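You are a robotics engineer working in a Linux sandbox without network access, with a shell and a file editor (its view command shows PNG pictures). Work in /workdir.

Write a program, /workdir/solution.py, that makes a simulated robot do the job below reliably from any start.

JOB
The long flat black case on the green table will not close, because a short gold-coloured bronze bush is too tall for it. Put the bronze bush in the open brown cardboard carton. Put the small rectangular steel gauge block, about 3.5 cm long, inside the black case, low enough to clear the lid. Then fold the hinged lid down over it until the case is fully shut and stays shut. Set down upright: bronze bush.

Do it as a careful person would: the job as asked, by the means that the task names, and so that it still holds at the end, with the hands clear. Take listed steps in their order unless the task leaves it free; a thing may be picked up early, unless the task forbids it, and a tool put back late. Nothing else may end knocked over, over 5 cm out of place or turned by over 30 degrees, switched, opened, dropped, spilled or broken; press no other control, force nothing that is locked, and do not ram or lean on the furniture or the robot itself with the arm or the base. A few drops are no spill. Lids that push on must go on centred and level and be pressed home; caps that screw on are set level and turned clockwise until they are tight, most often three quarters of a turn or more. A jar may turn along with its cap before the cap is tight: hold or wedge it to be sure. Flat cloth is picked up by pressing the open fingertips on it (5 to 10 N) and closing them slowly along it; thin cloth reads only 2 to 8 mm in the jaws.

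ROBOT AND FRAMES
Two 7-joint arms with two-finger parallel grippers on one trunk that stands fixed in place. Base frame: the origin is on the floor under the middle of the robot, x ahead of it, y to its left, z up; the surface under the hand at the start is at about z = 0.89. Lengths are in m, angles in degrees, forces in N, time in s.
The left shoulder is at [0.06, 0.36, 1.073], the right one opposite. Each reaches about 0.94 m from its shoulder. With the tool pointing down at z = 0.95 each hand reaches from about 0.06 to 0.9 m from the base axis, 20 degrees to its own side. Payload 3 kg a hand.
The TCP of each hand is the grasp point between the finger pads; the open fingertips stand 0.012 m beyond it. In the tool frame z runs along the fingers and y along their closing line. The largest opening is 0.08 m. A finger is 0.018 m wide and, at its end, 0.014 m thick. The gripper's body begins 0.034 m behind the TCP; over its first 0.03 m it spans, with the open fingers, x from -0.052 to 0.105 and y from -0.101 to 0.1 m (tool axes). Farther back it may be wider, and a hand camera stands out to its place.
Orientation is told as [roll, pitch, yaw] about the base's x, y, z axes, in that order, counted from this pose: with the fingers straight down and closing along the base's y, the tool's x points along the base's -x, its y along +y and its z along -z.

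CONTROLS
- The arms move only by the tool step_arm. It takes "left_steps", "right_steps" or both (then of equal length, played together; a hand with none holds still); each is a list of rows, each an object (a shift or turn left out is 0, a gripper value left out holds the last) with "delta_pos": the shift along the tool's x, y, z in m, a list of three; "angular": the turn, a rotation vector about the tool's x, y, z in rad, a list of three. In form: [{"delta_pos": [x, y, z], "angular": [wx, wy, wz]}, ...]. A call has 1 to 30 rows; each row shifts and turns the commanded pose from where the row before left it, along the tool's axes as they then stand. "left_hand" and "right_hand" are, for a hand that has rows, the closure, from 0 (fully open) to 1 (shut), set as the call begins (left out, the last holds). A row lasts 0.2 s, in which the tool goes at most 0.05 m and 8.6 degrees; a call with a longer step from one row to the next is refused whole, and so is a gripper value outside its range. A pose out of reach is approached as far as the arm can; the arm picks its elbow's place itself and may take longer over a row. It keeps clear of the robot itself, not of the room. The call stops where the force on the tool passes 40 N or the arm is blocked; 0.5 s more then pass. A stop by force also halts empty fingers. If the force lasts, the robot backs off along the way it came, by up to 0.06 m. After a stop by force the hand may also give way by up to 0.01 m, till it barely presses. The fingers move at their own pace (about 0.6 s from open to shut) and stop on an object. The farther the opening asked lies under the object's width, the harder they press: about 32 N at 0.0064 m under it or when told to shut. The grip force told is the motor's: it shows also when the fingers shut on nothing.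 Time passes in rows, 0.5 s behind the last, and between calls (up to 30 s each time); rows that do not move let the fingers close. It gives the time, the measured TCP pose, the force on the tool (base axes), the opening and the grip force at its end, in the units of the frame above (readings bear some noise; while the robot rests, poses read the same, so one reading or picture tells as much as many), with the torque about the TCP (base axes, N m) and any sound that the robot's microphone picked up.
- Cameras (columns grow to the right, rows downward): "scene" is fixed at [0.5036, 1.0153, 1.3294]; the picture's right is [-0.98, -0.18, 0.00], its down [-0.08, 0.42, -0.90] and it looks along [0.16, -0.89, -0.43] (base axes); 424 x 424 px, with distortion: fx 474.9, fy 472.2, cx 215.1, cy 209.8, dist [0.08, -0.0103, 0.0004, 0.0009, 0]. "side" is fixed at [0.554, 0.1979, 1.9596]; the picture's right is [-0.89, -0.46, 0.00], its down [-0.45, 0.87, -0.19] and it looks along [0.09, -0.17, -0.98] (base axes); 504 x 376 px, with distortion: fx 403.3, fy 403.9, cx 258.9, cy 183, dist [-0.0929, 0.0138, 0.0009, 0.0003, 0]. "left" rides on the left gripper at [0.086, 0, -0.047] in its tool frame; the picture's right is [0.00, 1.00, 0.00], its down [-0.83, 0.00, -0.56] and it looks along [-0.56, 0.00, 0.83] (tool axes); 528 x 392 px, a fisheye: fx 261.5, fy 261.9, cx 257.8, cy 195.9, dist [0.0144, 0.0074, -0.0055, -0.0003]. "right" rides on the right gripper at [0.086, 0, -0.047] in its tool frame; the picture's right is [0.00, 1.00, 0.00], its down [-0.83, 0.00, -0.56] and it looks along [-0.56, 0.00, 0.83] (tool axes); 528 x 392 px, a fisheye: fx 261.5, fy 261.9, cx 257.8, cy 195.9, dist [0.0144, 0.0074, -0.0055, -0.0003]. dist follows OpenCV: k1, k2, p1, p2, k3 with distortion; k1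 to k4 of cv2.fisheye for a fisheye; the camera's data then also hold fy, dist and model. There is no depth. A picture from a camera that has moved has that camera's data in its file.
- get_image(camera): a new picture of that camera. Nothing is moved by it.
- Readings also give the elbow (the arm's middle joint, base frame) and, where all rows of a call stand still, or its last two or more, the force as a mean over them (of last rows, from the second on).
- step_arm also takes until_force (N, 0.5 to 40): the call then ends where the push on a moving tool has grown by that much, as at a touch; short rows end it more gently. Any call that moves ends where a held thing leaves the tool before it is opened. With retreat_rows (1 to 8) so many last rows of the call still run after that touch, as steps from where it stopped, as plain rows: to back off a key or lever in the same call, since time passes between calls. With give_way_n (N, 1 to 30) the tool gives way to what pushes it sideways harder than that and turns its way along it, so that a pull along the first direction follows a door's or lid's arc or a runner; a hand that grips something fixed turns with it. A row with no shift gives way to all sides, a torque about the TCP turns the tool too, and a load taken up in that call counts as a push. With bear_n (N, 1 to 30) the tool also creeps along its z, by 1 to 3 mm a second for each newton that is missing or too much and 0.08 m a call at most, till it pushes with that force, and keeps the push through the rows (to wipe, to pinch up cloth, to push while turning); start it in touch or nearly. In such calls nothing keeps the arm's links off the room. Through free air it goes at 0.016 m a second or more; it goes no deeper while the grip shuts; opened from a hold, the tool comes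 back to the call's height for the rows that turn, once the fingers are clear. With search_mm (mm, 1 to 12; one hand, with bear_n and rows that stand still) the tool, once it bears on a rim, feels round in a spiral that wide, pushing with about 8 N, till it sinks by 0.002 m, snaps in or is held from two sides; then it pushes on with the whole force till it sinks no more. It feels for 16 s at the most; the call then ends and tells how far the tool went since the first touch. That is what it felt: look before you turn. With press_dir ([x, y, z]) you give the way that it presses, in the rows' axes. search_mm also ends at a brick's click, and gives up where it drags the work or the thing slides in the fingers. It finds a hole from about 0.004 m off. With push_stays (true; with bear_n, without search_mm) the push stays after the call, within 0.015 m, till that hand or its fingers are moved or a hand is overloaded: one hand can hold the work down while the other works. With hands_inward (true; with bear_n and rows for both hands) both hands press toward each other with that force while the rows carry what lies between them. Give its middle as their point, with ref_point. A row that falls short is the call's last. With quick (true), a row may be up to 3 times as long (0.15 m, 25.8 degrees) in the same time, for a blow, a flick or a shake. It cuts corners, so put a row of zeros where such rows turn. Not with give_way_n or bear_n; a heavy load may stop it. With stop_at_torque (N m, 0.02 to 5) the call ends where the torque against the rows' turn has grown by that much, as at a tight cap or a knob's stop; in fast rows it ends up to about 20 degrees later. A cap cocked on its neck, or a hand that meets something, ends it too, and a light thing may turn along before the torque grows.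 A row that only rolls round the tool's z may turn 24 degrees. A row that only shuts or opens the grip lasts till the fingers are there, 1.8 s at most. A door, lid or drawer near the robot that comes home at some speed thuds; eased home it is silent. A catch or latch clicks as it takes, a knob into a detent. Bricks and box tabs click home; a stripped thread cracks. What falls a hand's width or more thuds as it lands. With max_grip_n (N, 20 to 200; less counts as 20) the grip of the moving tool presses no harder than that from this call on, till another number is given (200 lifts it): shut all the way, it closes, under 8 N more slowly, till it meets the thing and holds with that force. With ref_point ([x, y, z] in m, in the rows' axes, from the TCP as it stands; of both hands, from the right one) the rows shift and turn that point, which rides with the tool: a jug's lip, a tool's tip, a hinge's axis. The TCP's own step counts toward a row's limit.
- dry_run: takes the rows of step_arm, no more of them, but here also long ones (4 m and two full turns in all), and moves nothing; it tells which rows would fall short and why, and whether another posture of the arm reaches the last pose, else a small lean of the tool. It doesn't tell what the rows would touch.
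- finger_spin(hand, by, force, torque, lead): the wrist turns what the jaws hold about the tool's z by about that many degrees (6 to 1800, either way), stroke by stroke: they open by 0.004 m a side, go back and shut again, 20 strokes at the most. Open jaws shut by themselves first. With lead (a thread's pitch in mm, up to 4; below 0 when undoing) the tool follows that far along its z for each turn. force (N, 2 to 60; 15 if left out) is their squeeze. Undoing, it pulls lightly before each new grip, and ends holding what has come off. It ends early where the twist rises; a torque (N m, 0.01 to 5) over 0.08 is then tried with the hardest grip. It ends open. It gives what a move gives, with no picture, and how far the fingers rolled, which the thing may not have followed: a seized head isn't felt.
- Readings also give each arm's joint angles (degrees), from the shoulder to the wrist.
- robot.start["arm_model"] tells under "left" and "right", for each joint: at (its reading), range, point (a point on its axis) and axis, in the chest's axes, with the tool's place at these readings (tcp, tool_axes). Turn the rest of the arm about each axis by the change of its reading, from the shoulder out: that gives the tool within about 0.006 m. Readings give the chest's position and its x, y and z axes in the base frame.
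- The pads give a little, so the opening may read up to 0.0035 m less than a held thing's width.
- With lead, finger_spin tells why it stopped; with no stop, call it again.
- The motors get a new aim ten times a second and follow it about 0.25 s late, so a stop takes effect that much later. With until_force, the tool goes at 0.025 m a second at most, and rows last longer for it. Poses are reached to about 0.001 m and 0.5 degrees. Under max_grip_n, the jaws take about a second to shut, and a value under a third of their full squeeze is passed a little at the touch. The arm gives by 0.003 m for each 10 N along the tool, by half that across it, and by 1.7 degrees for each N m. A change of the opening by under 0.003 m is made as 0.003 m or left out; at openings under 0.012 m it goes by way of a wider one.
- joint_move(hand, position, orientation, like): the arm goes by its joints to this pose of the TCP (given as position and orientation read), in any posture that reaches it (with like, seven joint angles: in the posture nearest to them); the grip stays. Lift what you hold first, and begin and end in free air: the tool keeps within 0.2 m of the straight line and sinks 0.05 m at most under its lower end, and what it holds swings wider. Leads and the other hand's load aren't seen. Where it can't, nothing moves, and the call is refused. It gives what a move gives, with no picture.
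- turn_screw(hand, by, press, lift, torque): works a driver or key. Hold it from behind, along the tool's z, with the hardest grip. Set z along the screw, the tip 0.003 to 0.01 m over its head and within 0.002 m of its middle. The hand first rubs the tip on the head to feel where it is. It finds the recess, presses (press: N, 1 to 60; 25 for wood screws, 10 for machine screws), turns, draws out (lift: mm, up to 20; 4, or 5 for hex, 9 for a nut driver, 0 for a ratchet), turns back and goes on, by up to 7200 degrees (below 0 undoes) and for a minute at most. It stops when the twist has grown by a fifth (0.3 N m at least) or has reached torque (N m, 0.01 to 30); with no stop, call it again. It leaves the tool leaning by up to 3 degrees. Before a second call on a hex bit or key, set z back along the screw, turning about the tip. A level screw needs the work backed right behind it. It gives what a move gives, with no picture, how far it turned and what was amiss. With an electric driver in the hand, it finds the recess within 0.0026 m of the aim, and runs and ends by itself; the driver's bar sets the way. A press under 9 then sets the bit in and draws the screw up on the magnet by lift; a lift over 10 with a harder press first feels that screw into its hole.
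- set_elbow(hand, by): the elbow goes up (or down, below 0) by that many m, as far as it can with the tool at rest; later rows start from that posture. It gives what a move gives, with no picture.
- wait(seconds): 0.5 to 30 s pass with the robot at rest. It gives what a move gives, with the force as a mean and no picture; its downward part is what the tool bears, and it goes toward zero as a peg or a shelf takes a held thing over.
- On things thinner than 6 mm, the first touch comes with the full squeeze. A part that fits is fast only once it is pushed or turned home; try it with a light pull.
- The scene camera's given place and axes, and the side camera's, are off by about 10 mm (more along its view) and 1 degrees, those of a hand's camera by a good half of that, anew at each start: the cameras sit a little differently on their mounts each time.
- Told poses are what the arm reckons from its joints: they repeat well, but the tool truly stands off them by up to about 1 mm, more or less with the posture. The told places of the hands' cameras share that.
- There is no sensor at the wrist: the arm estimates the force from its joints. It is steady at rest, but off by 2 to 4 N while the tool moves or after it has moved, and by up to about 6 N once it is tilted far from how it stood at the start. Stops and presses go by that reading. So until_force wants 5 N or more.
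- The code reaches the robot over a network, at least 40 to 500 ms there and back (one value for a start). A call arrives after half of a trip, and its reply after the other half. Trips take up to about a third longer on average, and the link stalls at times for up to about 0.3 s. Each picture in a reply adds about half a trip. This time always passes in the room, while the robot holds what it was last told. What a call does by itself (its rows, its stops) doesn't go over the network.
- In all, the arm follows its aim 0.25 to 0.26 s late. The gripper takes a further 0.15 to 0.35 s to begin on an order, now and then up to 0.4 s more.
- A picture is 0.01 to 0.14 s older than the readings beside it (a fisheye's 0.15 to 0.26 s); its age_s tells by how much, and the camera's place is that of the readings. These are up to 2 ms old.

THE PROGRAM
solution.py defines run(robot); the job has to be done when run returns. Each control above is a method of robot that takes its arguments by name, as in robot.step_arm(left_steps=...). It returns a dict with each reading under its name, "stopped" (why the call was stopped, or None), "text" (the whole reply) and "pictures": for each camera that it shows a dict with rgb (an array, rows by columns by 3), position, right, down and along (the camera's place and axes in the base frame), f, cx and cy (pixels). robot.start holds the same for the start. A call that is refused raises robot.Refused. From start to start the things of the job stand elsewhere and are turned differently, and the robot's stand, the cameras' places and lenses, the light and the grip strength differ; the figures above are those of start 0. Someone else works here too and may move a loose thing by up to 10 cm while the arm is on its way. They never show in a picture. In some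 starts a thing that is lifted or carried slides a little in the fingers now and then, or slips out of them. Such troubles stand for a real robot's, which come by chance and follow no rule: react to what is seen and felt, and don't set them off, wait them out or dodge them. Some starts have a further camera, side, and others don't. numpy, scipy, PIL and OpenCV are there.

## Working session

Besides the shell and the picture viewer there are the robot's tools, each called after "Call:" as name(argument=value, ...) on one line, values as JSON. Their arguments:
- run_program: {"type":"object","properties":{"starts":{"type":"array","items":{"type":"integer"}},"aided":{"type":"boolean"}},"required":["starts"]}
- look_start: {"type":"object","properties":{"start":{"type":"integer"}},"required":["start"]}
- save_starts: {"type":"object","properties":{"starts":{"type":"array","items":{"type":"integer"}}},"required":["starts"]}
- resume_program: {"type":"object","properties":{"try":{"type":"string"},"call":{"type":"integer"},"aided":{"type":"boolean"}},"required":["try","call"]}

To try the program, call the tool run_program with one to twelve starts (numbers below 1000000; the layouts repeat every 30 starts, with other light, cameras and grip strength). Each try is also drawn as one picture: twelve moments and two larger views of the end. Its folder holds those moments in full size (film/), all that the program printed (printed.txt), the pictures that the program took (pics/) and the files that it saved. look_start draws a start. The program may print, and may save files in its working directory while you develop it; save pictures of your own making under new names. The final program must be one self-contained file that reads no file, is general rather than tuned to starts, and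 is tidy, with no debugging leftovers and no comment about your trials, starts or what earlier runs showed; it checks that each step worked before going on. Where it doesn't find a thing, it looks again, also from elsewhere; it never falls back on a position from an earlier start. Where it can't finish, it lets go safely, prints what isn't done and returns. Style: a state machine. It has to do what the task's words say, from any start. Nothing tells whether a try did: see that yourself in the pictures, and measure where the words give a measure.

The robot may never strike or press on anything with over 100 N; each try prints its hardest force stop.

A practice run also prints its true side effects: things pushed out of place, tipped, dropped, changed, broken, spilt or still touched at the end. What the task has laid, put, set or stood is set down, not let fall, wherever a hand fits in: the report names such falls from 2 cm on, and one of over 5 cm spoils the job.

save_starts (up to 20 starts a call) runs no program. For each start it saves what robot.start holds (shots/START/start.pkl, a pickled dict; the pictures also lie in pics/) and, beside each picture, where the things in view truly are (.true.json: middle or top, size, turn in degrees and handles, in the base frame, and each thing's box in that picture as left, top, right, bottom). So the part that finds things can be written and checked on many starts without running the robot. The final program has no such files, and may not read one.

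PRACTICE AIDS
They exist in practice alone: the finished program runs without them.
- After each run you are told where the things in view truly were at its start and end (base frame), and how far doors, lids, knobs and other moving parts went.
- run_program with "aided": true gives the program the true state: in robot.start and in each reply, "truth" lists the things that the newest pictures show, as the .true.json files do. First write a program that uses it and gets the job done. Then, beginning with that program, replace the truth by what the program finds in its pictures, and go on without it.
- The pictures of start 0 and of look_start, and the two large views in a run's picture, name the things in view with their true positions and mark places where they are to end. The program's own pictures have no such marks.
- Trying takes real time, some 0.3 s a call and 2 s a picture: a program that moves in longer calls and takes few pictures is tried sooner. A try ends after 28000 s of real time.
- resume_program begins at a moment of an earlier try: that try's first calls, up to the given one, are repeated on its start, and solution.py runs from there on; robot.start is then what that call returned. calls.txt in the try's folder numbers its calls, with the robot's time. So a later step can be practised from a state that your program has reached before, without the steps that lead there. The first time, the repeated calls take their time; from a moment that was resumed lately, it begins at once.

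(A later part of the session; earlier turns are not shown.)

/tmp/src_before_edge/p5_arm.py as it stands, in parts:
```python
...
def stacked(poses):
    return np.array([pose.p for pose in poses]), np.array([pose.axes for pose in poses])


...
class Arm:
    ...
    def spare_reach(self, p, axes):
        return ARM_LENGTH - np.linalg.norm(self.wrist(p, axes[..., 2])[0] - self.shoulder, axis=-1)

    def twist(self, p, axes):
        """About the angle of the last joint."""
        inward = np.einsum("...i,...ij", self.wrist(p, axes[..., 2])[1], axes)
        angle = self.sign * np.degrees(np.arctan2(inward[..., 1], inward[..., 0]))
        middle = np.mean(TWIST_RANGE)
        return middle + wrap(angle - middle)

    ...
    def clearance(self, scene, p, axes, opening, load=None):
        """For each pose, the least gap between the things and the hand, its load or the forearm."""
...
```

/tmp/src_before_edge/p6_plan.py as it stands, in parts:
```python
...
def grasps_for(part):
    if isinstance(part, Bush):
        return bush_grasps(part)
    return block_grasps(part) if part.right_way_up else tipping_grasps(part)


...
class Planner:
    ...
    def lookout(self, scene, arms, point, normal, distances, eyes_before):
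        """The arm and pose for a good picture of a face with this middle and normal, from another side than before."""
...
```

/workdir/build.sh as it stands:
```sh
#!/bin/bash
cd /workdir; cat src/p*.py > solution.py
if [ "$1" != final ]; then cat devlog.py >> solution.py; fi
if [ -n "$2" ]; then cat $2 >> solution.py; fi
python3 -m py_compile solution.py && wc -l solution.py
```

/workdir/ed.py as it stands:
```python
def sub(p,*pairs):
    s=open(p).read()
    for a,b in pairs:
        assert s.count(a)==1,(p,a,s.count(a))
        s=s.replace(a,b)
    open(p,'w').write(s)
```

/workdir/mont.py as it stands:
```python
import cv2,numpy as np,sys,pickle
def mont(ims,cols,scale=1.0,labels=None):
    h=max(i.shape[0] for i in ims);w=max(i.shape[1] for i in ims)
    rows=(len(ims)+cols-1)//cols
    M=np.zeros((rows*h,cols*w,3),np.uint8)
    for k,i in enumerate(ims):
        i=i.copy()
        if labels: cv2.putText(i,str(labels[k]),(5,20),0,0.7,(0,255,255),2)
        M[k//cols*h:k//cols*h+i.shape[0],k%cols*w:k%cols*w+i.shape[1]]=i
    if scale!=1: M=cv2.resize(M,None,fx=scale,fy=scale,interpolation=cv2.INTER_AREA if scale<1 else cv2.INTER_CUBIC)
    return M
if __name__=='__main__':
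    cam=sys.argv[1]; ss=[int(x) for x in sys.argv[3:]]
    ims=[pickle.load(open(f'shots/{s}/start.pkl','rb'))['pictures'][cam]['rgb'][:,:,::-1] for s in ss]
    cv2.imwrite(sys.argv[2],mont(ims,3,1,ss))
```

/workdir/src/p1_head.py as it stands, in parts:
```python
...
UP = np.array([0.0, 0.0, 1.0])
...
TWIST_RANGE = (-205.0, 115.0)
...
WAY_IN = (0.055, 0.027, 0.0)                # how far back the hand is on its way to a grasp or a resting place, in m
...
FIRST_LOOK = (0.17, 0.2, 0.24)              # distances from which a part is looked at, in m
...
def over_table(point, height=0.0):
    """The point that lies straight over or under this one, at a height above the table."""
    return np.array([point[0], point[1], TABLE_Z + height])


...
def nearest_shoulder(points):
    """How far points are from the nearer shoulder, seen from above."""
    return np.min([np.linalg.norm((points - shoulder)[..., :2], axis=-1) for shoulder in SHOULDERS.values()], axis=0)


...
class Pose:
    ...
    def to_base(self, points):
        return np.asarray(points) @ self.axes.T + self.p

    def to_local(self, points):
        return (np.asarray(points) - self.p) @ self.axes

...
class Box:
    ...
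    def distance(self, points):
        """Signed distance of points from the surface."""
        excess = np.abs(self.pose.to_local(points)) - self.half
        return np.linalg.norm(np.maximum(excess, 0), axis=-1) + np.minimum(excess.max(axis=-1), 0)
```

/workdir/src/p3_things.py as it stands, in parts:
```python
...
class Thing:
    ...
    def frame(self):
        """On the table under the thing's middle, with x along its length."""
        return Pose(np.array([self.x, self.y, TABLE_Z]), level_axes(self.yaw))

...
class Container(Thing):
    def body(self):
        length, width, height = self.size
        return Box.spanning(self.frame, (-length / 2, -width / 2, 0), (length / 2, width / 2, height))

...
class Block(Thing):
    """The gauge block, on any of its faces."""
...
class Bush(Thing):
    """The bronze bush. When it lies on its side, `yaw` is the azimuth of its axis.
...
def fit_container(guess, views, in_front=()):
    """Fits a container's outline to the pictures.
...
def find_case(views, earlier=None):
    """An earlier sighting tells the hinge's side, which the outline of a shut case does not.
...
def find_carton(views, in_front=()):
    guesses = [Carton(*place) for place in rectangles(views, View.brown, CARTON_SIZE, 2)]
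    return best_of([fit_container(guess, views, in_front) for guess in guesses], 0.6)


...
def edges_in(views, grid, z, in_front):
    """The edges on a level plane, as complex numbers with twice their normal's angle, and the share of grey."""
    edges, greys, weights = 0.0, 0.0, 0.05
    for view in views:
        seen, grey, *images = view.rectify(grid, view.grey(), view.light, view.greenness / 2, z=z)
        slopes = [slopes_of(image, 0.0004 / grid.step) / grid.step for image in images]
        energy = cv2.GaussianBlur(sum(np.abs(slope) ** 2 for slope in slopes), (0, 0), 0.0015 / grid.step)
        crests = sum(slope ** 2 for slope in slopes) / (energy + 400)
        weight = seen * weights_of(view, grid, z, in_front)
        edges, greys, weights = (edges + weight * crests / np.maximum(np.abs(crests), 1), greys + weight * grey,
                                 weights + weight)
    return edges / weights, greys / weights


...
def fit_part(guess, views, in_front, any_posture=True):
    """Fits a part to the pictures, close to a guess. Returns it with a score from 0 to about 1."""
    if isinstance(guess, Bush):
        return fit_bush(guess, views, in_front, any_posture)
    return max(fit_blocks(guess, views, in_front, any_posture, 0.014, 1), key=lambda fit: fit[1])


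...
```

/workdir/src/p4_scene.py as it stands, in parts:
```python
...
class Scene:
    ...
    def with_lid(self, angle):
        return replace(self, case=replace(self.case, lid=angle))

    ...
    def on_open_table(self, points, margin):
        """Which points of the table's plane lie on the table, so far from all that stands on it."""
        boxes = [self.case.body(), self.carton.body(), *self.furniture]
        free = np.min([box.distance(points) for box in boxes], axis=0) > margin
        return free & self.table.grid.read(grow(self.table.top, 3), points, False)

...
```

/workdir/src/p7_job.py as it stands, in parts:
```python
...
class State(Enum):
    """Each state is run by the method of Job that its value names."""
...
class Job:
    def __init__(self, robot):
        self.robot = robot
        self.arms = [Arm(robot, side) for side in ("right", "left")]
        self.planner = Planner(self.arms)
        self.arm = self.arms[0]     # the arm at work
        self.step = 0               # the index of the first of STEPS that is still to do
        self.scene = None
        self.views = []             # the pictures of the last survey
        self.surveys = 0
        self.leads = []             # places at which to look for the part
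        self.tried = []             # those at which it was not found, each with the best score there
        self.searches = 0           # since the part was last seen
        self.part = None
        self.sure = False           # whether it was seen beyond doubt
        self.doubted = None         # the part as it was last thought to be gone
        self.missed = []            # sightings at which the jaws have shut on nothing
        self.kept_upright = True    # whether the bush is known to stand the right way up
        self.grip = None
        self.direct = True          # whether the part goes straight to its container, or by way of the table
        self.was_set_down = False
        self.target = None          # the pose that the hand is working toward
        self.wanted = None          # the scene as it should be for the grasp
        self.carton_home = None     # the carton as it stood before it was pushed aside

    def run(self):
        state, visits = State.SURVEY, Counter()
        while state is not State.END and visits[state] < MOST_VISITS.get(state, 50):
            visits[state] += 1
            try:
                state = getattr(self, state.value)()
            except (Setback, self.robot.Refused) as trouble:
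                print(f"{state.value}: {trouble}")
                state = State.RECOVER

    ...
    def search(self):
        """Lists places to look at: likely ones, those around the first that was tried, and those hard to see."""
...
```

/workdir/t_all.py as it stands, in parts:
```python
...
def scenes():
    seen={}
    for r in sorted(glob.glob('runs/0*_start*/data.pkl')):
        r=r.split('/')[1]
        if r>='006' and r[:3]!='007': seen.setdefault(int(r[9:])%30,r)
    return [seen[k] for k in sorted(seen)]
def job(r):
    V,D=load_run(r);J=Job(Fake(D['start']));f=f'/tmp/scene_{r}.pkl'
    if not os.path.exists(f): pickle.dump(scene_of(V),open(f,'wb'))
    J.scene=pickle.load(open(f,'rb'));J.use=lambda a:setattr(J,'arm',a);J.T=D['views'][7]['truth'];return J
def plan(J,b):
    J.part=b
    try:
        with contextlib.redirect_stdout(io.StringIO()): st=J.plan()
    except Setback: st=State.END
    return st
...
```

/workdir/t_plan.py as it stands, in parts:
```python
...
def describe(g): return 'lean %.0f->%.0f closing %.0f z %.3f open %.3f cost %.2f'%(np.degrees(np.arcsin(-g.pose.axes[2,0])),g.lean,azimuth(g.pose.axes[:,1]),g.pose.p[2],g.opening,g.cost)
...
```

```bash
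cd /workdir && cat t_plan.py | head -30; cat dev.py | head -60; nproc; cat > t_fuzz.py <<'E'
from t_all import *
import traceback
J=job(scenes()[0]);S=J.scene
lead=over_table((0.8,0.15))
for kind in (Bush,Block):
    for near in (lead,None):
        try: print(kind.__name__,near is None,[(round(s,2)) for _,s in S.search(kind,[],near)])
        except Exception: traceback.print_exc(limit=-2)
for f in (lambda: fit_container(S.case,[]), lambda: find_case([],S.case), lambda: find_carton([]), lambda: fit_part(Block(.8,.1,0),[],[]), lambda: fit_part(Bush(.8,.1,0),[],[]),
          lambda: S.search(Block,[],over_table((3,3))), lambda: J.planner.lookout(S,J.arms,over_table((3,3)),UP,FIRST_LOOK,[])):
    try: print(f())
    except Exception: traceback.print_exc(limit=-2)
E
python3 t_fuzz.py
```

```text
from dev import *
class Fake:
    Refused=ValueError
    def __init__(s,st): s.start=st
def describe(g): return 'lean %.0f->%.0f closing %.0f z %.3f open %.3f cost %.2f'%(np.degrees(np.arcsin(-g.pose.axes[2,0])),g.lean,azimuth(g.pose.axes[:,1]),g.pose.p[2],g.opening,g.cost)
if __name__=='__main__':
  for f in (sys.argv[1:] or sorted(glob.glob('data/s*.pkl'))):
    V,cams,T=load_cal(f);W=V[:8];J=Job(Fake(pickle.load(open(f,'rb'))[1]))
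    case=find_case(W);J.scene=Scene.seen_in(W,case,find_carton(W,case.solids()));J.use=lambda a:setattr(J,'arm',a)
    print(f)
    for J.step in (0,1):
        J.part=J.scene.search(J.kind,W)[0][0];J.part=replace(J.part,top=1) if J.step==0 else J.part;t=time.time();st=J.plan()
        if st is State.END: continue
        S=J.wanted;c,a,g=J.planner.transfer(S,J.part,J.spots(S,J.direct),J.direct)
        pl=J.planner.placings(S,a,g,J.spots(S,J.direct))[0]
        print('  ',st.name,'direct',J.direct,'lid %.0f'%J.wanted.case.lid,a.side,describe(g),'total %.2f'%c,'%.1fs'%(time.time()-t),'skew %.0f'%(g.held.yaw-J.part.yaw))
        for P,l in ((g.pose,None),(pl[1],g.corners)):
            p,A=stacked([P]);print('        ',P.p.round(3),'closing %.0f'%azimuth(P.axes[:,1]),'gap %.3f reach %.3f twist %.0f'%(a.clearance(S,p,A,g.opening,l)[0],a.spare_reach(p,A)[0],a.twist(p,A)[0]))
    a,path=J.planner.lid_stroke(J.scene,12);print('   lid',a.side,path[1].p.round(3),azimuth(path[1].axes[:,1]))
import glob,pickle,time,sys
exec(''.join(open(f).read() for f in sorted(glob.glob('/workdir/src/p*.py'))))
from mont import mont
SIDES=('left','right')
def load_views(f):
    D=pickle.load(open(f,'rb'))[0];cams={s:Camera() for s in SIDES};T={}
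    V=[View(cams[d[0]],d[1],Pose(d[2],d[3]),0.08) for d in D]
    for d in D:
        for t in d[4]: T[t['name']]=t
    return V,cams,T
def load_cal(f):
    import os
    V,cams,T=load_views(f);m=f.replace('/s','/m')
    if not os.path.exists(m):
        calibrate(V[:8]);pickle.dump({s:cams[s].mount for s in SIDES},open(m,'wb'))
    for s,x in pickle.load(open(m,'rb')).items(): cams[s].mount=x
    return V,cams,T
def err(th,t,off,per): return 'None' if th is None else '(%.1f %.1f %.1f)'%((th.x-t['centre'][0])*1e3,(th.y-t['centre'][1])*1e3,wrap(th.yaw-t['yaw']-off,per))
def load_run(r):
    D=pickle.load(open(f'/workdir/runs/{r}/data.pkl','rb'));cams={s:Camera() for s in SIDES}
    for s,m in D['mounts'].items(): cams[s].mount=m
    class L:
        def __init__(s): s.c={}
        def __len__(s): return len(D['views'])
        def __getitem__(s,i):
            if isinstance(i,slice): return [s[k] for k in range(len(s))[i]]
            if i not in s.c:
                d=D['views'][i];v=View(cams[d['side']],d['pic'],Pose(d['p'],d['axes']),d['opening'],d['load']);v.truth=d['truth'];v.d=d;s.c[i]=v
            return s.c[i]
    return L(),D
def crop(v,p,half=35,scale=4,gamma=.7,label=''):
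    u,w=np.round(v.project(np.array(p))).astype(int);im=np.pad(v.lens['rgb'],((300,300),(300,300),(0,0)))
    im=im[w+300-half:w+300+half,u+300-half:u+300+half,::-1]
    if im.shape[:2]!=(2*half,2*half): im=np.zeros((2*half,2*half,3),np.uint8)
    im=cv2.resize((255*(im/255)**gamma).astype(np.uint8),None,fx=scale,fy=scale,interpolation=cv2.INTER_CUBIC)
    cv2.putText(im,label,(3,14),0,.45,(255,255,255));return im
def scene_of(V,W=None):
    W=W or V[:8];case=find_case(W);return Scene.seen_in(W,case,find_carton(W,case.solids()))
2
Bush False []
Bush True []
Block True []
(Case(x=np.float64(0.655), y=np.float64(-0.06750000000000006), yaw=np.float64(3.0), lid=105.0), 0.0)
None
None
(Bush(x=0.8, y=0.1, yaw=0, floor=0.89, standing=True, top=0), 0.0)
[]
(None, None)Traceback (most recent call last):
  File "<string>", line 781, in outline_scores
  File "<string>", line 781, in <genexpr>
cv2.error: OpenCV(4.12.0) :-1: error: (-5:Bad argument) in function 'warpAffine'
> Overload resolution failed:
>  - src is not a numpy array, neither a scalar
>  - Expected Ptr<cv::UMat> for argument 'src'

Traceback (most recent call last):
  File "<string>", line 781, in outline_scores
  File "<string>", line 781, in <genexpr>
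cv2.error: OpenCV(4.12.0) :-1: error: (-5:Bad argument) in function 'warpAffine'
> Overload resolution failed:
>  - src is not a numpy array, neither a scalar
>  - Expected Ptr<cv::UMat> for argument 'src'
```

```bash
cd /workdir && python3 - <<'E'
from ed import sub
sub('src/p3_things.py',("    edges, greys, weights = 0.0, 0.0, 0.05\n","    edges, greys, weights = np.zeros(grid.shape, np.complex64), np.zeros(grid.shape, np.float32), 0.05\n"),
("""        edges, greys, weights = (edges + weight * crests / np.maximum(np.abs(crests), 1), greys + weight * grey,
                                 weights + weight)
""","""        edges += weight * crests / np.maximum(np.abs(crests), 1)
        greys += weight * grey
        weights += weight
"""))
E
python3 t_fuzz.py; cat > t_shuffle.py <<'E'
from t_all import *
R=scenes();Js=[job(r) for r in R]
rel=[];gaps=[]
for J in Js:
    t=J.T['gauge block'];b=Block(*t['centre'][:2],t['yaw']+90);S=J.scene
    rel.append(S.case.frame.to_local(b.frame.p))
    gaps.append([round(float(x.distance(b.frame.p+0.007*UP)),3) for x in (S.case.body(),S.carton.body(),S.furniture[0] if S.furniture else S.case.body())]+[round(float(nearest_shoulder(b.frame.p)),3)])
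gaps=np.array(gaps);print('min',gaps.min(0),'max',gaps.max(0));print(np.sort(gaps,axis=0)[:4],np.sort(gaps,axis=0)[-4:])
part=int(sys.argv[1]);rng=np.random.default_rng(part);out=Counter()
for r,J in list(zip(R,Js))[part::2]:
    J.step=1;S=J.scene
    for k in range(int(sys.argv[2])):
        for _ in range(2000):
            p=S.case.frame.to_base(rel[rng.integers(len(rel))]+rng.normal(0,0.03,3)*(1,1,0));q=Block(p[0],p[1],rng.uniform(0,180))
            g=[x.distance(p+0.007*UP) for x in (S.case.body(),S.carton.body(),S.furniture[0] if S.furniture else S.case.body())]
            if np.all(np.array(g)>=gaps.min(0)[:3]) and nearest_shoulder(p)<=gaps.max(0)[3] and S.on_open_table(p,0.02): break
        st=plan(J,q);key=st.name+('' if J.direct or st is State.END else '/table');out[key]+=1
        if st is State.END: print(r,q,np.round(g,3),round(float(nearest_shoulder(p)),3),flush=True)
print(out)
E
(timeout 570 python3 t_shuffle.py 0 8 > /tmp/sh0.txt 2>&1 &  timeout 570 python3 t_shuffle.py 1 8 > /tmp/sh1.txt 2>&1; wait); cat /tmp/sh0.txt; tail -n +9 /tmp/sh1.txt
```

```text
Bush False []
Bush True []
Block False [0.0, 0.0, 0.0, 0.0, 0.0, 0.0, 0.0, 0.0, 0.0]
Block True []
(Case(x=np.float64(0.655), y=np.float64(-0.06750000000000006), yaw=np.float64(3.0), lid=105.0), 0.0)
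None
None
(Block(x=np.float64(0.761), y=np.float64(0.061000000000000006), yaw=0, floor=0.89, height=0.035), 0.0)
(Bush(x=0.8, y=0.1, yaw=0, floor=0.89, standing=True, top=0), 0.0)
[]
(None, None)
min [0.039 0.043 0.038 0.587] max [0.256 0.428 0.259 0.924]
[[0.039 0.043 0.038 0.587]
 [0.04  0.046 0.039 0.667]
 [0.042 0.055 0.04  0.676]
 [0.042 0.06  0.041 0.703]] [[0.231 0.356 0.22  0.873]
 [0.234 0.385 0.238 0.877]
 [0.244 0.416 0.255 0.903]
 [0.256 0.428 0.259 0.924]]
Counter({'GRASP': 116, 'TURN_CARTON': 3, 'GRASP/table': 1})
018_start37 Block(x=np.float64(0.9282104074397799), y=np.float64(-0.05325219012584753), yaw=40.05123587032904, floor=0.89, height=0.014) [0.133 0.259 0.064] 0.921
008_start43 Block(x=np.float64(0.9133441295882923), y=np.float64(-0.050172595782739846), yaw=74.95559073996289, floor=0.89, height=0.014) [0.117 0.169 0.064] 0.908
008_start55 Block(x=np.float64(0.9428286701412143), y=np.float64(-0.1383935487523763), yaw=126.92312629862221, floor=0.89, height=0.014) [0.146 0.288 0.052] 0.91
Counter({'GRASP': 111, 'TURN_CARTON': 3, 'END': 3, 'GRASP/table': 2, 'TURN_CARTON/table': 1})
```

```bash
cd /workdir && cat > t_why.py <<'E'
from t_all import *
for r,q in (('018_start37',Block(0.9282,-0.0533,40.05)),('008_start43',Block(0.9133,-0.0502,74.96)),('008_start55',Block(0.9428,-0.1384,126.9))):
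    J=job(r);J.step=1;S=J.scene;print(r,S.case,S.carton)
    G=list(grasps_for(q))
    for lid in (105,75,0):
      for a in J.arms:
        p,A=stacked([g.pose for g in G]);op=np.array([g.opening for g in G]);rise=np.array([g.rise for g in G])
        stages=[p]+[p+np.multiply.outer(rise,UP)-b*A[...,2] for b in WAY_IN]
        sp=a.spare_reach(np.array(stages),A).min(0);tw=a.twist(p,A);ok=(sp>-0.003)&(tw>TWIST_RANGE[0])&(tw<TWIST_RANGE[1])
        if not ok.any(): print('  lid',lid,a.side,'no reach; best spare %.3f'%sp.max());continue
        gp=np.min([a.clearance(S.with_lid(lid),s[ok],A[ok],op[ok]) for s in stages],axis=0);i=np.flatnonzero(ok)[np.argmax(gp)]
        print('  lid',lid,a.side,'n',ok.sum(),'best gap %.3f spare %.3f'%(gp.max(),sp[i]),describe(G[i]))
E
python3 t_why.py
```

```text
018_start37 Case(x=np.float64(0.6555000000000001), y=np.float64(-0.06750000000000006), yaw=np.float64(2.8125), lid=105.0) Carton(x=np.float64(0.6970000000000001), y=np.float64(0.2924999999999999), yaw=np.float64(-2.625))
  lid 105 right n 90 best gap -0.018 spare -0.000 lean -44->-44 closing -98 z 0.907 open 0.066 cost 5.16
  lid 105 left no reach; best spare -0.029
  lid 75 right n 90 best gap -0.033 spare 0.002 lean -40->-40 closing -58 z 0.907 open 0.038 cost 1.10
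  lid 75 left no reach; best spare -0.029
  lid 0 right n 90 best gap 0.019 spare 0.004 lean -40->-40 closing -66 z 0.907 open 0.045 cost 1.43
  lid 0 left no reach; best spare -0.029
008_start43 Case(x=np.float64(0.6565000000000001), y=np.float64(-0.06600000000000006), yaw=np.float64(2.625), lid=105.0) Carton(x=np.float64(0.654), y=np.float64(0.18500000000000005), yaw=np.float64(-0.5625))
  lid 105 right n 156 best gap -0.004 spare 0.002 lean -40->-40 closing -98 z 0.907 open 0.058 cost 4.41
  lid 105 left no reach; best spare -0.015
  lid 75 right n 156 best gap -0.021 spare 0.003 lean -35->-35 closing -55 z 0.907 open 0.062 cost 3.58
  lid 75 left no reach; best spare -0.015
  lid 0 right n 156 best gap 0.024 spare 0.005 lean -35->-35 closing -63 z 0.907 open 0.056 cost 5.30
  lid 0 left no reach; best spare -0.015
008_start55 Case(x=np.float64(0.6575), y=np.float64(-0.16550000000000004), yaw=np.float64(3.1875), lid=105.0) Carton(x=np.float64(0.663), y=np.float64(0.2375000000000001), yaw=np.float64(130.3125))
  lid 105 right n 140 best gap -0.013 spare -0.001 lean -35->-35 closing -81 z 0.907 open 0.047 cost 5.76
  lid 105 left no reach; best spare -0.078
  lid 75 right n 140 best gap -0.021 spare 0.004 lean -50->-50 closing -111 z 0.907 open 0.057 cost 3.21
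  lid 75 left no reach; best spare -0.078
  lid 0 right n 140 best gap 0.005 spare 0.019 lean -47->-47 closing -67 z 0.907 open 0.058 cost 5.08
  lid 0 left no reach; best spare -0.078
```

```bash
cd /workdir && python3 - <<'E'
from ed import sub
sub('src/p7_job.py',
("""        self.robot = robot
        self.arms = [Arm""","""        self.robot = robot
        self.troubles = (Setback, robot.Refused, cv2.error, ValueError)     # the last two: a fit has broken down
        self.arms = [Arm"""),
("""            except (Setback, self.robot.Refused) as trouble:
                print(f"{state.value}: {trouble}")""","""            except self.troubles as trouble:
                print(f"{state.value}: {trouble}")"""),
("""            except (Setback, self.robot.Refused) as trouble:
                print(f"end: {trouble}")""","""            except self.troubles as trouble:
                print(f"end: {trouble}")"""))
E
./build.sh final && awk 'length>120' solution.py | wc -l && grep -n -i "truth\|pickle\|open(\|debug\|layout\|\bstart [0-9]\|trial\b" solution.py; grep -n "print(" solution.py; tail -8 solution.py; md5sum solution.py
```

```text
1959 solution.py
0
568:                    trial = thing.changed(field, change)
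569:                    value = score(trial)
571:                        thing, best = trial, value
498:    def footprint(self):
1613:                print(f"{state.value}: {trouble}")
1950:                print(f"end: {trouble}")
1951:        print("Not done: " + "; ".join(STEPS[self.step:]) + "." if self.step < len(STEPS) else "The job is done.")


def run(robot):
    job = Job(robot)
    try:
        job.run()
    finally:
        job.end()
8170aa5fabae3802f9f1370c6d148e09  solution.py
```

```bash
cd /workdir && sed -i 's/\btrial\b/nearby/g' src/p3_things.py && ./build.sh final && sed -n 558,578p solution.py && md5sum solution.py
```

```text
1959 solution.py
# ---------------------------------------------------------------- finding them

def climb(thing, score, steps, rounds):
    """Changes the fields named in `steps` for as long as the score grows, in ever finer steps."""
    best = score(thing)
    for scale in 0.5 ** np.arange(rounds):
        for _ in range(12):
            before = best
            for field, step in steps.items():
                for change in (step * scale, -step * scale):
                    nearby = thing.changed(field, change)
                    value = score(nearby)
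                    if value > best:
                        thing, best = nearby, value
                        break
            if best == before:
                break
    return thing, best


def workspace(step):
a9a6fc0429b2d9cada260ed79d0fae33  solution.py
```

Call:
run_program(starts=[1150,1151,1152,1153,1154,1155,1156,1157,1158,1159])

```text
start 1150: the program ran to its end; ended at 203 s after 66 calls; force stops 0; side effects: none; picture: runs/030_start1150/film.png
truly, at the start (base frame, m): bronze bush middle [0.659, -0.065, 0.906], turned 90.0 degrees; parts carton top [0.638, 0.397, 0.893], turned -105.0 degrees; gauge block middle [0.835, 0.081, 0.897], turned -98.0 degrees; gauge case top [0.659, -0.065, 0.894], turned 93.0 degrees; gauge case lid middle [0.664, -0.134, 0.955], turned to 105.0 degrees (shut 0.0, open 105.0); red clipboard clip middle [0.573, -0.182, 0.901], turned to -0.0 degrees (shut 0.0, open 28.0); red clipboard middle [0.559, -0.313, 0.896], turned 84.0 degrees; job list sheet middle [0.559, -0.325, 0.893], its own corners [[0.441, -0.45, 0.893], [0.65, -0.47, 0.893], [0.677, -0.201, 0.893], [0.468, -0.181, 0.893]], 100% lying open; black gauge case middle [0.659, -0.065, 0.899], turned 93.0 degrees; open parts carton middle [0.638, 0.397, 0.92], turned -105.0 degrees
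truly, at the end (base frame, m): bronze bush middle [0.625, 0.353, 0.905], turned 109.0 degrees; parts carton top [0.638, 0.397, 0.893], turned -105.0 degrees; gauge block middle [0.659, -0.068, 0.901], turned -177.0 degrees; gauge case top [0.659, -0.065, 0.894], turned 93.0 degrees; gauge case lid middle [0.661, -0.065, 0.914], turned to -0.0 degrees (shut 0.0, open 105.0); job list sheet middle [0.559, -0.325, 0.893], its own corners [[0.441, -0.45, 0.893], [0.65, -0.47, 0.893], [0.677, -0.201, 0.893], [0.468, -0.181, 0.893]], 100% lying open; open parts carton middle [0.638, 0.397, 0.92], turned -105.0 degrees; marker pen middle [0.659, 0.495, 0.902], turned -82.0 degrees; red clipboard middle [0.559, -0.313, 0.896], turned 84.0 degrees
truly, parts that move: gauge case lid turns from 0 (shut) to 105 (open) degrees: 105 at the start, -0 to 105 on the way, -0 at the end; red clipboard clip turns from 0 (shut) to 28 (open) degrees: -0 at the start, -0 to -0 on the way, -0 at the end
The job is done.

start 1151: the program ran to its end; ended at 247 s after 78 calls; force stops 0; side effects: none; picture: runs/030_start1151/film.png
truly, at the start (base frame, m): bronze bush middle [0.42, -0.513, 0.906], turned 45.0 degrees; parts carton top [0.745, -0.139, 0.893], turned 1.0 degrees; gauge block middle [0.632, -0.492, 0.897], turned -151.0 degrees; gauge case top [0.42, -0.513, 0.894], turned 48.0 degrees; gauge case lid middle [0.375, -0.564, 0.955], turned to 105.0 degrees (shut 0.0, open 105.0); black gauge case middle [0.42, -0.513, 0.899], turned 48.0 degrees; red clipboard clip middle [0.276, -0.534, 0.901], turned to -0.0 degrees (shut 0.0, open 28.0); stores slip middle [0.538, -0.677, 0.89], its own corners [[0.541, -0.748, 0.89], [0.607, -0.66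, 0.89], [0.535, -0.606, 0.89], [0.469, -0.694, 0.89]], 100% lying open; marker pen middle [0.645, -0.146, 0.902], turned 24.0 degrees; red clipboard middle [0.174, -0.616, 0.896], turned 39.0 degrees; lid middle [0.657, -0.828, 1.09], turned 45.0 degrees; job list sheet middle [0.165, -0.625, 0.893], its own corners [[-0.006, -0.63, 0.893], [0.127, -0.792, 0.893], [0.336, -0.621, 0.893], [0.203, -0.459, 0.893]], 100% lying open; open parts carton middle [0.745, -0.139, 0.92], turned 1.0 degrees; packing list sheet middle [0.367, -0.85, 0.89], its own corners [[0.535, -0.798, 0.89], [0.358, -0.674, 0.891], [0.198, -0.902, 0.89], [0.375, -1.026, 0.89]], 100% lying open; water bottle middle [0.657, -0.828, 0.991], turned 45.0 degrees
truly, at the end (base frame, m): bronze bush middle [0.773, -0.138, 0.905], turned 98.0 degrees; parts carton top [0.745, -0.139, 0.893], turned 1.0 degrees; gauge block middle [0.455, -0.533, 0.901], turned -18.0 degrees; gauge case top [0.42, -0.513, 0.894], turned 48.0 degrees; gauge case lid middle [0.421, -0.513, 0.914], turned to -0.0 degrees (shut 0.0, open 105.0); black gauge case middle [0.42, -0.513, 0.899], turned 48.0 degrees; red clipboard clip middle [0.276, -0.534, 0.901], turned to -0.0 degrees (shut 0.0, open 28.0); stores slip middle [0.538, -0.677, 0.89], its own corners [[0.541, -0.748, 0.89], [0.607, -0.66, 0.89], [0.535, -0.606, 0.89], [0.469, -0.694, 0.89]], 100% lying open; red clipboard middle [0.174, -0.616, 0.896], turned 39.0 degrees; job list sheet middle [0.165, -0.625, 0.893], its own corners [[-0.006, -0.63, 0.893], [0.127, -0.792, 0.893], [0.336, -0.621, 0.893], [0.203, -0.459, 0.893]], 100% lying open; lid middle [0.657, -0.828, 1.09], turned 45.0 degrees
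truly, parts that move: gauge case lid turns from 0 (shut) to 105 (open) degrees: 105 at the start, -0 to 105 on the way, -0 at the end; red clipboard clip turns from 0 (shut) to 28 (open) degrees: -0 at the start, -0 to -0 on the way, -0 at the end
carry: the part has slipped out of the fingers
The job is done.

start 1152: the program ran to its end; ended at 430 s after 147 calls; force stops 1, the hardest at 56 N; side effects: none; picture: runs/030_start1152/film.png
truly, at the start (base frame, m): bronze bush middle [0.659, -0.015, 0.906], turned 90.0 degrees; parts carton top [0.573, 0.271, 0.893], turned 68.0 degrees; gauge block middle [0.924, 0.032, 0.897], turned -160.0 degrees; gauge case top [0.659, -0.015, 0.894], turned 93.0 degrees; gauge case lid middle [0.664, -0.084, 0.955], turned to 105.0 degrees (shut 0.0, open 105.0); open parts carton middle [0.573, 0.271, 0.92], turned 68.0 degrees; marker pen middle [0.541, 0.176, 0.902], turned 91.0 degrees; job list sheet middle [0.559, -0.275, 0.893], its own corners [[0.441, -0.4, 0.893], [0.65, -0.42, 0.893], [0.677, -0.151, 0.893], [0.468, -0.131, 0.893]], 100% lying open; red clipboard middle [0.559, -0.263, 0.896], turned 84.0 degrees; red clipboard clip middle [0.573, -0.132, 0.901], turned to -0.0 degrees (shut 0.0, open 28.0); packing list sheet middle [0.86, -0.292, 0.89], its own corners [[0.943, -0.135, 0.89], [0.73, -0.173, 0.891], [0.778, -0.448, 0.89], [0.991, -0.41, 0.89]], 100% lying open; black gauge case middle [0.659, -0.015, 0.899], turned 93.0 degrees
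truly, at the end (base frame, m): bronze bush middle [0.588, 0.315, 0.905], turned -15.0 degrees; parts carton top [0.573, 0.271, 0.893], turned 68.0 degrees; gauge block middle [0.654, -0.016, 0.901], turned 4.0 degrees; gauge case top [0.659, -0.015, 0.894], turned 93.0 degrees; gauge case lid middle [0.661, -0.015, 0.914], turned to -0.0 degrees (shut 0.0, open 105.0)
truly, parts that move: gauge case lid turns from 0 (shut) to 105 (open) degrees: 105 at the start, -0 to 105 on the way, -0 at the end; red clipboard clip turns from 0 (shut) to 28 (open) degrees: -0 at the start, -0 to -0 on the way, -0 at the end
grasp: the part has slipped out of the fingers
grasp: the hand has not reached the gauge block
grasp: the part has slipped out of the fingers
The job is done.

start 1153: the program ran to its end; ended at 217 s after 66 calls; force stops 0; side effects: none; picture: runs/030_start1153/film.png
truly, at the start (base frame, m): bronze bush middle [0.659, -0.065, 0.906], turned 90.0 degrees; parts carton top [0.658, 0.183, 0.893], turned -1.0 degrees; gauge block middle [0.794, 0.037, 0.897], turned -55.0 degrees; gauge case top [0.659, -0.065, 0.894], turned 93.0 degrees; gauge case lid middle [0.664, -0.134, 0.955], turned to 105.0 degrees (shut 0.0, open 105.0); red clipboard clip middle [0.573, -0.182, 0.901], turned to -0.0 degrees (shut 0.0, open 28.0); red clipboard middle [0.559, -0.313, 0.896], turned 84.0 degrees; job list sheet middle [0.559, -0.325, 0.893], its own corners [[0.441, -0.45, 0.893], [0.65, -0.47, 0.893], [0.677, -0.201, 0.893], [0.468, -0.181, 0.893]], 100% lying open; marker pen middle [0.558, 0.179, 0.902], turned 22.0 degrees; open parts carton middle [0.658, 0.183, 0.92], turned -1.0 degrees; black gauge case middle [0.659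, -0.065, 0.899], turned 93.0 degrees; packing list sheet middle [0.86, -0.342, 0.89], its own corners [[0.943, -0.185, 0.89], [0.73, -0.223, 0.891], [0.778, -0.498, 0.89], [0.991, -0.46, 0.89]], 100% lying open; stores slip middle [0.859, -0.098, 0.89], its own corners [[0.912, -0.146, 0.89], [0.896, -0.037, 0.89], [0.807, -0.05, 0.89], [0.823, -0.159, 0.89]], 100% lying open
truly, at the end (base frame, m): bronze bush middle [0.706, 0.184, 0.905], turned 37.0 degrees; parts carton top [0.658, 0.183, 0.893], turned -1.0 degrees; gauge block middle [0.655, -0.062, 0.901], turned -153.0 degrees; gauge case top [0.659, -0.065, 0.894], turned 93.0 degrees; gauge case lid middle [0.661, -0.065, 0.914], turned to -0.0 degrees (shut 0.0, open 105.0); job list sheet middle [0.559, -0.325, 0.893], its own corners [[0.441, -0.45, 0.893], [0.65, -0.47, 0.893], [0.677, -0.201, 0.893], [0.468, -0.181, 0.893]], 100% lying open; red clipboard middle [0.559, -0.313, 0.896], turned 84.0 degrees
truly, parts that move: gauge case lid turns from 0 (shut) to 105 (open) degrees: 105 at the start, -0 to 105 on the way, -0 at the end; red clipboard clip turns from 0 (shut) to 28 (open) degrees: -0 at the start, -0 to -0 on the way, -0 at the end
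The job is done.

start 1154: the program ran to its end; ended at 266 s after 83 calls; force stops 0; side effects: none; picture: runs/030_start1154/film.png
truly, at the start (base frame, m): bronze bush middle [0.659, -0.065, 0.906], turned 90.0 degrees; parts carton top [0.565, 0.281, 0.893], turned -74.0 degrees; gauge block middle [0.714, 0.044, 0.897], turned -129.0 degrees; gauge case top [0.659, -0.065, 0.894], turned 93.0 degrees; gauge case lid middle [0.664, -0.134, 0.955], turned to 105.0 degrees (shut 0.0, open 105.0); open parts carton middle [0.565, 0.281, 0.92], turned -74.0 degrees; marker pen middle [0.533, 0.376, 0.902], turned -51.0 degrees; red clipboard clip middle [0.573, -0.182, 0.901], turned to -0.0 degrees (shut 0.0, open 28.0); red clipboard middle [0.559, -0.313, 0.896], turned 84.0 degrees; job list sheet middle [0.559, -0.325, 0.893], its own corners [[0.441, -0.45, 0.893], [0.65, -0.47, 0.893], [0.677, -0.201, 0.893], [0.468, -0.181, 0.893]], 100% lying open; black gauge case middle [0.659, -0.065, 0.899], turned 93.0 degrees
truly, at the end (base frame, m): bronze bush middle [0.595, 0.241, 0.905], turned 16.0 degrees; parts carton top [0.565, 0.281, 0.893], turned -74.0 degrees; gauge block middle [0.656, -0.058, 0.901], turned 26.0 degrees; gauge case top [0.659, -0.066, 0.894], turned 93.0 degrees; gauge case lid middle [0.661, -0.065, 0.914], turned to -0.0 degrees (shut 0.0, open 105.0); marker pen middle [0.533, 0.376, 0.902], turned -51.0 degrees; job list sheet middle [0.559, -0.325, 0.893], its own corners [[0.441, -0.45, 0.893], [0.65, -0.47, 0.893], [0.677, -0.201, 0.893], [0.468, -0.181, 0.893]], 100% lying open; red clipboard middle [0.559, -0.313, 0.896], turned 84.0 degrees
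truly, parts that move: gauge case lid turns from 0 (shut) to 105 (open) degrees: 105 at the start, -0 to 105 on the way, -0 at the end; red clipboard clip turns from 0 (shut) to 28 (open) degrees: -0 at the start, -0 to -0 on the way, -0 at the end
grasp: the jaws have not got the gauge block
The job is done.

start 1155: the program ran to its end; ended at 195 s after 66 calls; force stops 0; side effects: none; picture: runs/030_start1155/film.png
truly, at the start (base frame, m): bronze bush middle [0.659, -0.065, 0.906], turned 90.0 degrees; parts carton top [0.652, 0.455, 0.893], turned -42.0 degrees; gauge block middle [0.868, 0.131, 0.897], turned 159.0 degrees; gauge case top [0.659, -0.065, 0.894], turned 93.0 degrees; gauge case lid middle [0.664, -0.134, 0.955], turned to 105.0 degrees (shut 0.0, open 105.0); red clipboard clip middle [0.573, -0.182, 0.901], turned to -0.0 degrees (shut 0.0, open 28.0); red clipboard middle [0.559, -0.313, 0.896], turned 84.0 degrees; job list sheet middle [0.559, -0.325, 0.893], its own corners [[0.441, -0.45, 0.893], [0.65, -0.47, 0.893], [0.677, -0.201, 0.893], [0.468, -0.181, 0.893]], 100% lying open; black gauge case middle [0.659, -0.065, 0.899], turned 93.0 degrees; open parts carton middle [0.652, 0.455, 0.92], turned -42.0 degrees; marker pen middle [0.574, 0.518, 0.902], turned -19.0 degrees; stores slip middle [0.859, -0.098, 0.89], its own corners [[0.912, -0.146, 0.89], [0.896, -0.037, 0.89], [0.807, -0.05, 0.89], [0.823, -0.159, 0.89]], 100% lying open; packing list sheet middle [0.86, -0.342, 0.89], its own corners [[0.943, -0.185, 0.89], [0.73, -0.223, 0.891], [0.778, -0.498, 0.89], [0.991, -0.46, 0.89]], 100% lying open
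truly, at the end (base frame, m): bronze bush middle [0.673, 0.409, 0.905], turned -135.0 degrees; parts carton top [0.652, 0.455, 0.893], turned -42.0 degrees; gauge block middle [0.655, -0.069, 0.901], turned 93.0 degrees; gauge case top [0.659, -0.066, 0.894], turned 93.0 degrees; gauge case lid middle [0.661, -0.065, 0.914], turned to -0.0 degrees (shut 0.0, open 105.0); marker pen middle [0.574, 0.518, 0.902], turned -19.0 degrees; job list sheet middle [0.559, -0.325, 0.893], its own corners [[0.441, -0.45, 0.893], [0.65, -0.47, 0.893], [0.677, -0.201, 0.893], [0.468, -0.181, 0.893]], 100% lying open; open parts carton middle [0.652, 0.455, 0.92], turned -42.0 degrees; red clipboard middle [0.559, -0.313, 0.896], turned 84.0 degrees
truly, parts that move: gauge case lid turns from 0 (shut) to 105 (open) degrees: 105 at the start, -0 to 105 on the way, -0 at the end; red clipboard clip turns from 0 (shut) to 28 (open) degrees: -0 at the start, -0 to -0 on the way, -0 at the end
The job is done.

start 1156: the program ran to its end; ended at 255 s after 90 calls; force stops 0; side effects: none; picture: runs/030_start1156/film.png
truly, at the start (base frame, m): bronze bush middle [0.709, -0.065, 0.906], turned 90.0 degrees; parts carton top [0.719, 0.4, 0.893], turned -80.0 degrees; gauge block middle [0.898, -0.171, 0.897], turned 115.0 degrees; gauge case top [0.709, -0.065, 0.894], turned 93.0 degrees; gauge case lid middle [0.714, -0.134, 0.955], turned to 105.0 degrees (shut 0.0, open 105.0); red clipboard clip middle [0.623, -0.182, 0.901], turned to -0.0 degrees (shut 0.0, open 28.0); red clipboard middle [0.609, -0.313, 0.896], turned 84.0 degrees; job list sheet middle [0.609, -0.325, 0.893], its own corners [[0.491, -0.45, 0.893], [0.7, -0.47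, 0.893], [0.727, -0.201, 0.893], [0.518, -0.181, 0.893]], 100% lying open; black gauge case middle [0.709, -0.065, 0.899], turned 93.0 degrees; open parts carton middle [0.719, 0.4, 0.92], turned -80.0 degrees; marker pen middle [0.697, 0.498, 0.902], turned -57.0 degrees
truly, at the end (base frame, m): bronze bush middle [0.729, 0.328, 0.905], turned -156.0 degrees; parts carton top [0.719, 0.4, 0.893], turned -80.0 degrees; gauge block middle [0.705, -0.062, 0.901], turned -166.0 degrees; gauge case top [0.709, -0.065, 0.894], turned 93.0 degrees; gauge case lid middle [0.711, -0.065, 0.914], turned to -0.0 degrees (shut 0.0, open 105.0)
truly, parts that move: gauge case lid turns from 0 (shut) to 105 (open) degrees: 105 at the start, -0 to 105 on the way, -0 at the end; red clipboard clip turns from 0 (shut) to 28 (open) degrees: -0 at the start, -0 to -0 on the way, -0 at the end
carry: the part has slipped out of the fingers
carry: the part has slipped out of the fingers
The job is done.

start 1157: the program ran to its end; ended at 223 s after 68 calls; force stops 0; side effects: none; picture: runs/030_start1157/film.png
truly, at the start (base frame, m): bronze bush middle [0.659, -0.065, 0.906], turned 90.0 degrees; parts carton top [0.646, 0.429, 0.893], turned -73.0 degrees; gauge block middle [0.719, 0.208, 0.897], turned -95.0 degrees; gauge case top [0.659, -0.065, 0.894], turned 93.0 degrees; gauge case lid middle [0.664, -0.134, 0.955], turned to 105.0 degrees (shut 0.0, open 105.0); open parts carton middle [0.646, 0.429, 0.92], turned -73.0 degrees; red clipboard clip middle [0.573, -0.182, 0.901], turned to -0.0 degrees (shut 0.0, open 28.0); red clipboard middle [0.559, -0.313, 0.896], turned 84.0 degrees; job list sheet middle [0.559, -0.325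, 0.893], its own corners [[0.441, -0.45, 0.893], [0.65, -0.47, 0.893], [0.677, -0.201, 0.893], [0.468, -0.181, 0.893]], 100% lying open; black gauge case middle [0.659, -0.065, 0.899], turned 93.0 degrees; marker pen middle [0.612, 0.523, 0.902], turned -50.0 degrees; stores slip middle [0.859, -0.098, 0.89], its own corners [[0.912, -0.146, 0.89], [0.896, -0.037, 0.89], [0.807, -0.05, 0.89], [0.823, -0.159, 0.89]], 100% lying open
truly, at the end (base frame, m): bronze bush middle [0.64, 0.378, 0.905], turned -159.0 degrees; parts carton top [0.646, 0.429, 0.893], turned -73.0 degrees; gauge block middle [0.656, -0.066, 0.901], turned 93.0 degrees; gauge case top [0.66, -0.066, 0.894], turned 93.0 degrees; gauge case lid middle [0.661, -0.066, 0.914], turned to -0.0 degrees (shut 0.0, open 105.0); marker pen middle [0.612, 0.523, 0.902], turned -50.0 degrees; open parts carton middle [0.646, 0.429, 0.92], turned -73.0 degrees; job list sheet middle [0.559, -0.325, 0.893], its own corners [[0.441, -0.45, 0.893], [0.65, -0.47, 0.893], [0.677, -0.201, 0.893], [0.468, -0.181, 0.893]], 100% lying open; red clipboard middle [0.559, -0.313, 0.896], turned 84.0 degrees
truly, parts that move: gauge case lid turns from 0 (shut) to 105 (open) degrees: 105 at the start, -0 to 105 on the way, -0 at the end; red clipboard clip turns from 0 (shut) to 28 (open) degrees: -0 at the start, -0 to -0 on the way, -0 at the end
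The job is done.

start 1158: the program ran to its end; ended at 438 s after 142 calls; force stops 0; side effects: none; picture: runs/030_start1158/film.png
truly, at the start (base frame, m): bronze bush middle [0.659, -0.065, 0.906], turned 90.0 degrees; parts carton top [0.691, 0.157, 0.893], turned -176.0 degrees; gauge block middle [0.899, 0.025, 0.897], turned -140.0 degrees; gauge case top [0.659, -0.065, 0.894], turned 93.0 degrees; gauge case lid middle [0.664, -0.134, 0.955], turned to 105.0 degrees (shut 0.0, open 105.0); red clipboard clip middle [0.573, -0.182, 0.901], turned to -0.0 degrees (shut 0.0, open 28.0); red clipboard middle [0.559, -0.313, 0.896], turned 84.0 degrees; job list sheet middle [0.559, -0.325, 0.893], its own corners [[0.441, -0.45, 0.893], [0.65, -0.47, 0.893], [0.677, -0.201, 0.893], [0.468, -0.181, 0.893]], 100% lying open; open parts carton middle [0.691, 0.157, 0.92], turned -176.0 degrees; black gauge case middle [0.659, -0.065, 0.899], turned 93.0 degrees; marker pen middle [0.79, 0.169, 0.902], turned -153.0 degrees; packing list sheet middle [0.86, -0.342, 0.89], its own corners [[0.943, -0.185, 0.89], [0.73, -0.223, 0.891], [0.778, -0.498, 0.89], [0.991, -0.46, 0.89]], 100% lying open
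truly, at the end (base frame, m): bronze bush middle [0.687, 0.173, 0.905], turned 113.0 degrees; parts carton top [0.71, 0.156, 0.893], turned -177.0 degrees; gauge block middle [0.657, -0.071, 0.901], turned 159.0 degrees; gauge case top [0.659, -0.066, 0.894], turned 93.0 degrees; gauge case lid middle [0.66, -0.066, 0.914], turned to -0.0 degrees (shut 0.0, open 105.0); job list sheet middle [0.559, -0.325, 0.893], its own corners [[0.441, -0.45, 0.893], [0.65, -0.47, 0.893], [0.677, -0.201, 0.893], [0.468, -0.181, 0.893]], 100% lying open; red clipboard middle [0.559, -0.313, 0.896], turned 84.0 degrees
truly, parts that move: gauge case lid turns from 0 (shut) to 105 (open) degrees: 105 at the start, -0 to 105 on the way, -0 at the end; red clipboard clip turns from 0 (shut) to 28 (open) degrees: -0 at the start, -0 to -0 on the way, -0 at the end
grasp: the part has slipped out of the fingers
grasp: the part has slipped out of the fingers
The job is done.

start 1159: the program ran to its end; ended at 211 s after 68 calls; force stops 0; side effects: none; picture: runs/030_start1159/film.png
truly, at the start (base frame, m): bronze bush middle [0.659, -0.015, 0.906], turned 90.0 degrees; parts carton top [0.6, 0.298, 0.893], turned 77.0 degrees; gauge block middle [0.807, 0.216, 0.897], turned -4.0 degrees; gauge case top [0.659, -0.015, 0.894], turned 93.0 degrees; gauge case lid middle [0.664, -0.084, 0.955], turned to 105.0 degrees (shut 0.0, open 105.0); job list sheet middle [0.559, -0.275, 0.893], its own corners [[0.441, -0.399, 0.893], [0.65, -0.42, 0.893], [0.677, -0.151, 0.893], [0.468, -0.131, 0.893]], 100% lying open; red clipboard middle [0.559, -0.262, 0.896], turned 84.0 degrees; marker pen middle [0.583, 0.2, 0.902], turned 100.0 degrees;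 open parts carton middle [0.6, 0.298, 0.92], turned 77.0 degrees; red clipboard clip middle [0.573, -0.132, 0.901], turned to -0.0 degrees (shut 0.0, open 28.0); black gauge case middle [0.659, -0.015, 0.899], turned 93.0 degrees; packing list sheet middle [0.861, -0.291, 0.89], its own corners [[0.943, -0.135, 0.89], [0.73, -0.173, 0.891], [0.778, -0.447, 0.89], [0.991, -0.41, 0.89]], 100% lying open
truly, at the end (base frame, m): bronze bush middle [0.609, 0.343, 0.905], turned -177.0 degrees; parts carton top [0.6, 0.298, 0.893], turned 77.0 degrees; gauge block middle [0.654, -0.017, 0.901], turned 159.0 degrees; gauge case top [0.659, -0.015, 0.894], turned 93.0 degrees; gauge case lid middle [0.661, -0.015, 0.914], turned to -0.0 degrees (shut 0.0, open 105.0)
truly, parts that move: gauge case lid turns from 0 (shut) to 105 (open) degrees: 105 at the start, -0 to 105 on the way, -0 at the end; red clipboard clip turns from 0 (shut) to 28 (open) degrees: -0 at the start, -0 to -0 on the way, -0 at the end
The job is done.
```

```bash
cd /workdir && ls runs/030_start1152 runs/030_start1152/pics | head -70 | tr '\n' ' '; echo; grep -n -i "stop" runs/030_start1152/calls.txt | cut -c1-260; sed -n 1,3p runs/030_start1152/calls.txt | cut -c1-260
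```

```text
runs/030_start1152: calls.txt film film.png pics printed.txt solution.py  runs/030_start1152/pics: 000_left.json 000_left.png 000_right.json 000_right.png 000_scene.json 000_scene.png 000_side.json 000_side.png 004_right.json 004_right.png 006_right.json 006_right.png 009_right.json 009_right.png 014_left.json 014_left.png 016_left.json 016_left.png 019_left.json 019_left.png 022_left.json 022_left.png 024_left.json 024_left.png 027_left.json 027_left.png 035_left.json 035_left.png 038_left.json 038_left.png 041_left.json 041_left.png 043_left.json 043_left.png 050_right.json 050_right.png 052_right.json 052_right.png 059_left.json 059_left.png 067_left.json 067_left.png 074_left.json 074_left.png 077_left.json 077_left.png 079_left.json 079_left.png 082_left.json 082_left.png 084_left.json 084_left.png 090_left.json 090_left.png 097_left.json 097_left.png 100_left.json 100_left.png 102_left.json 102_left.png 104_left.json 
1 4.7 s step_arm
2 8.4 s step_arm
3 8.6 s get_image
```

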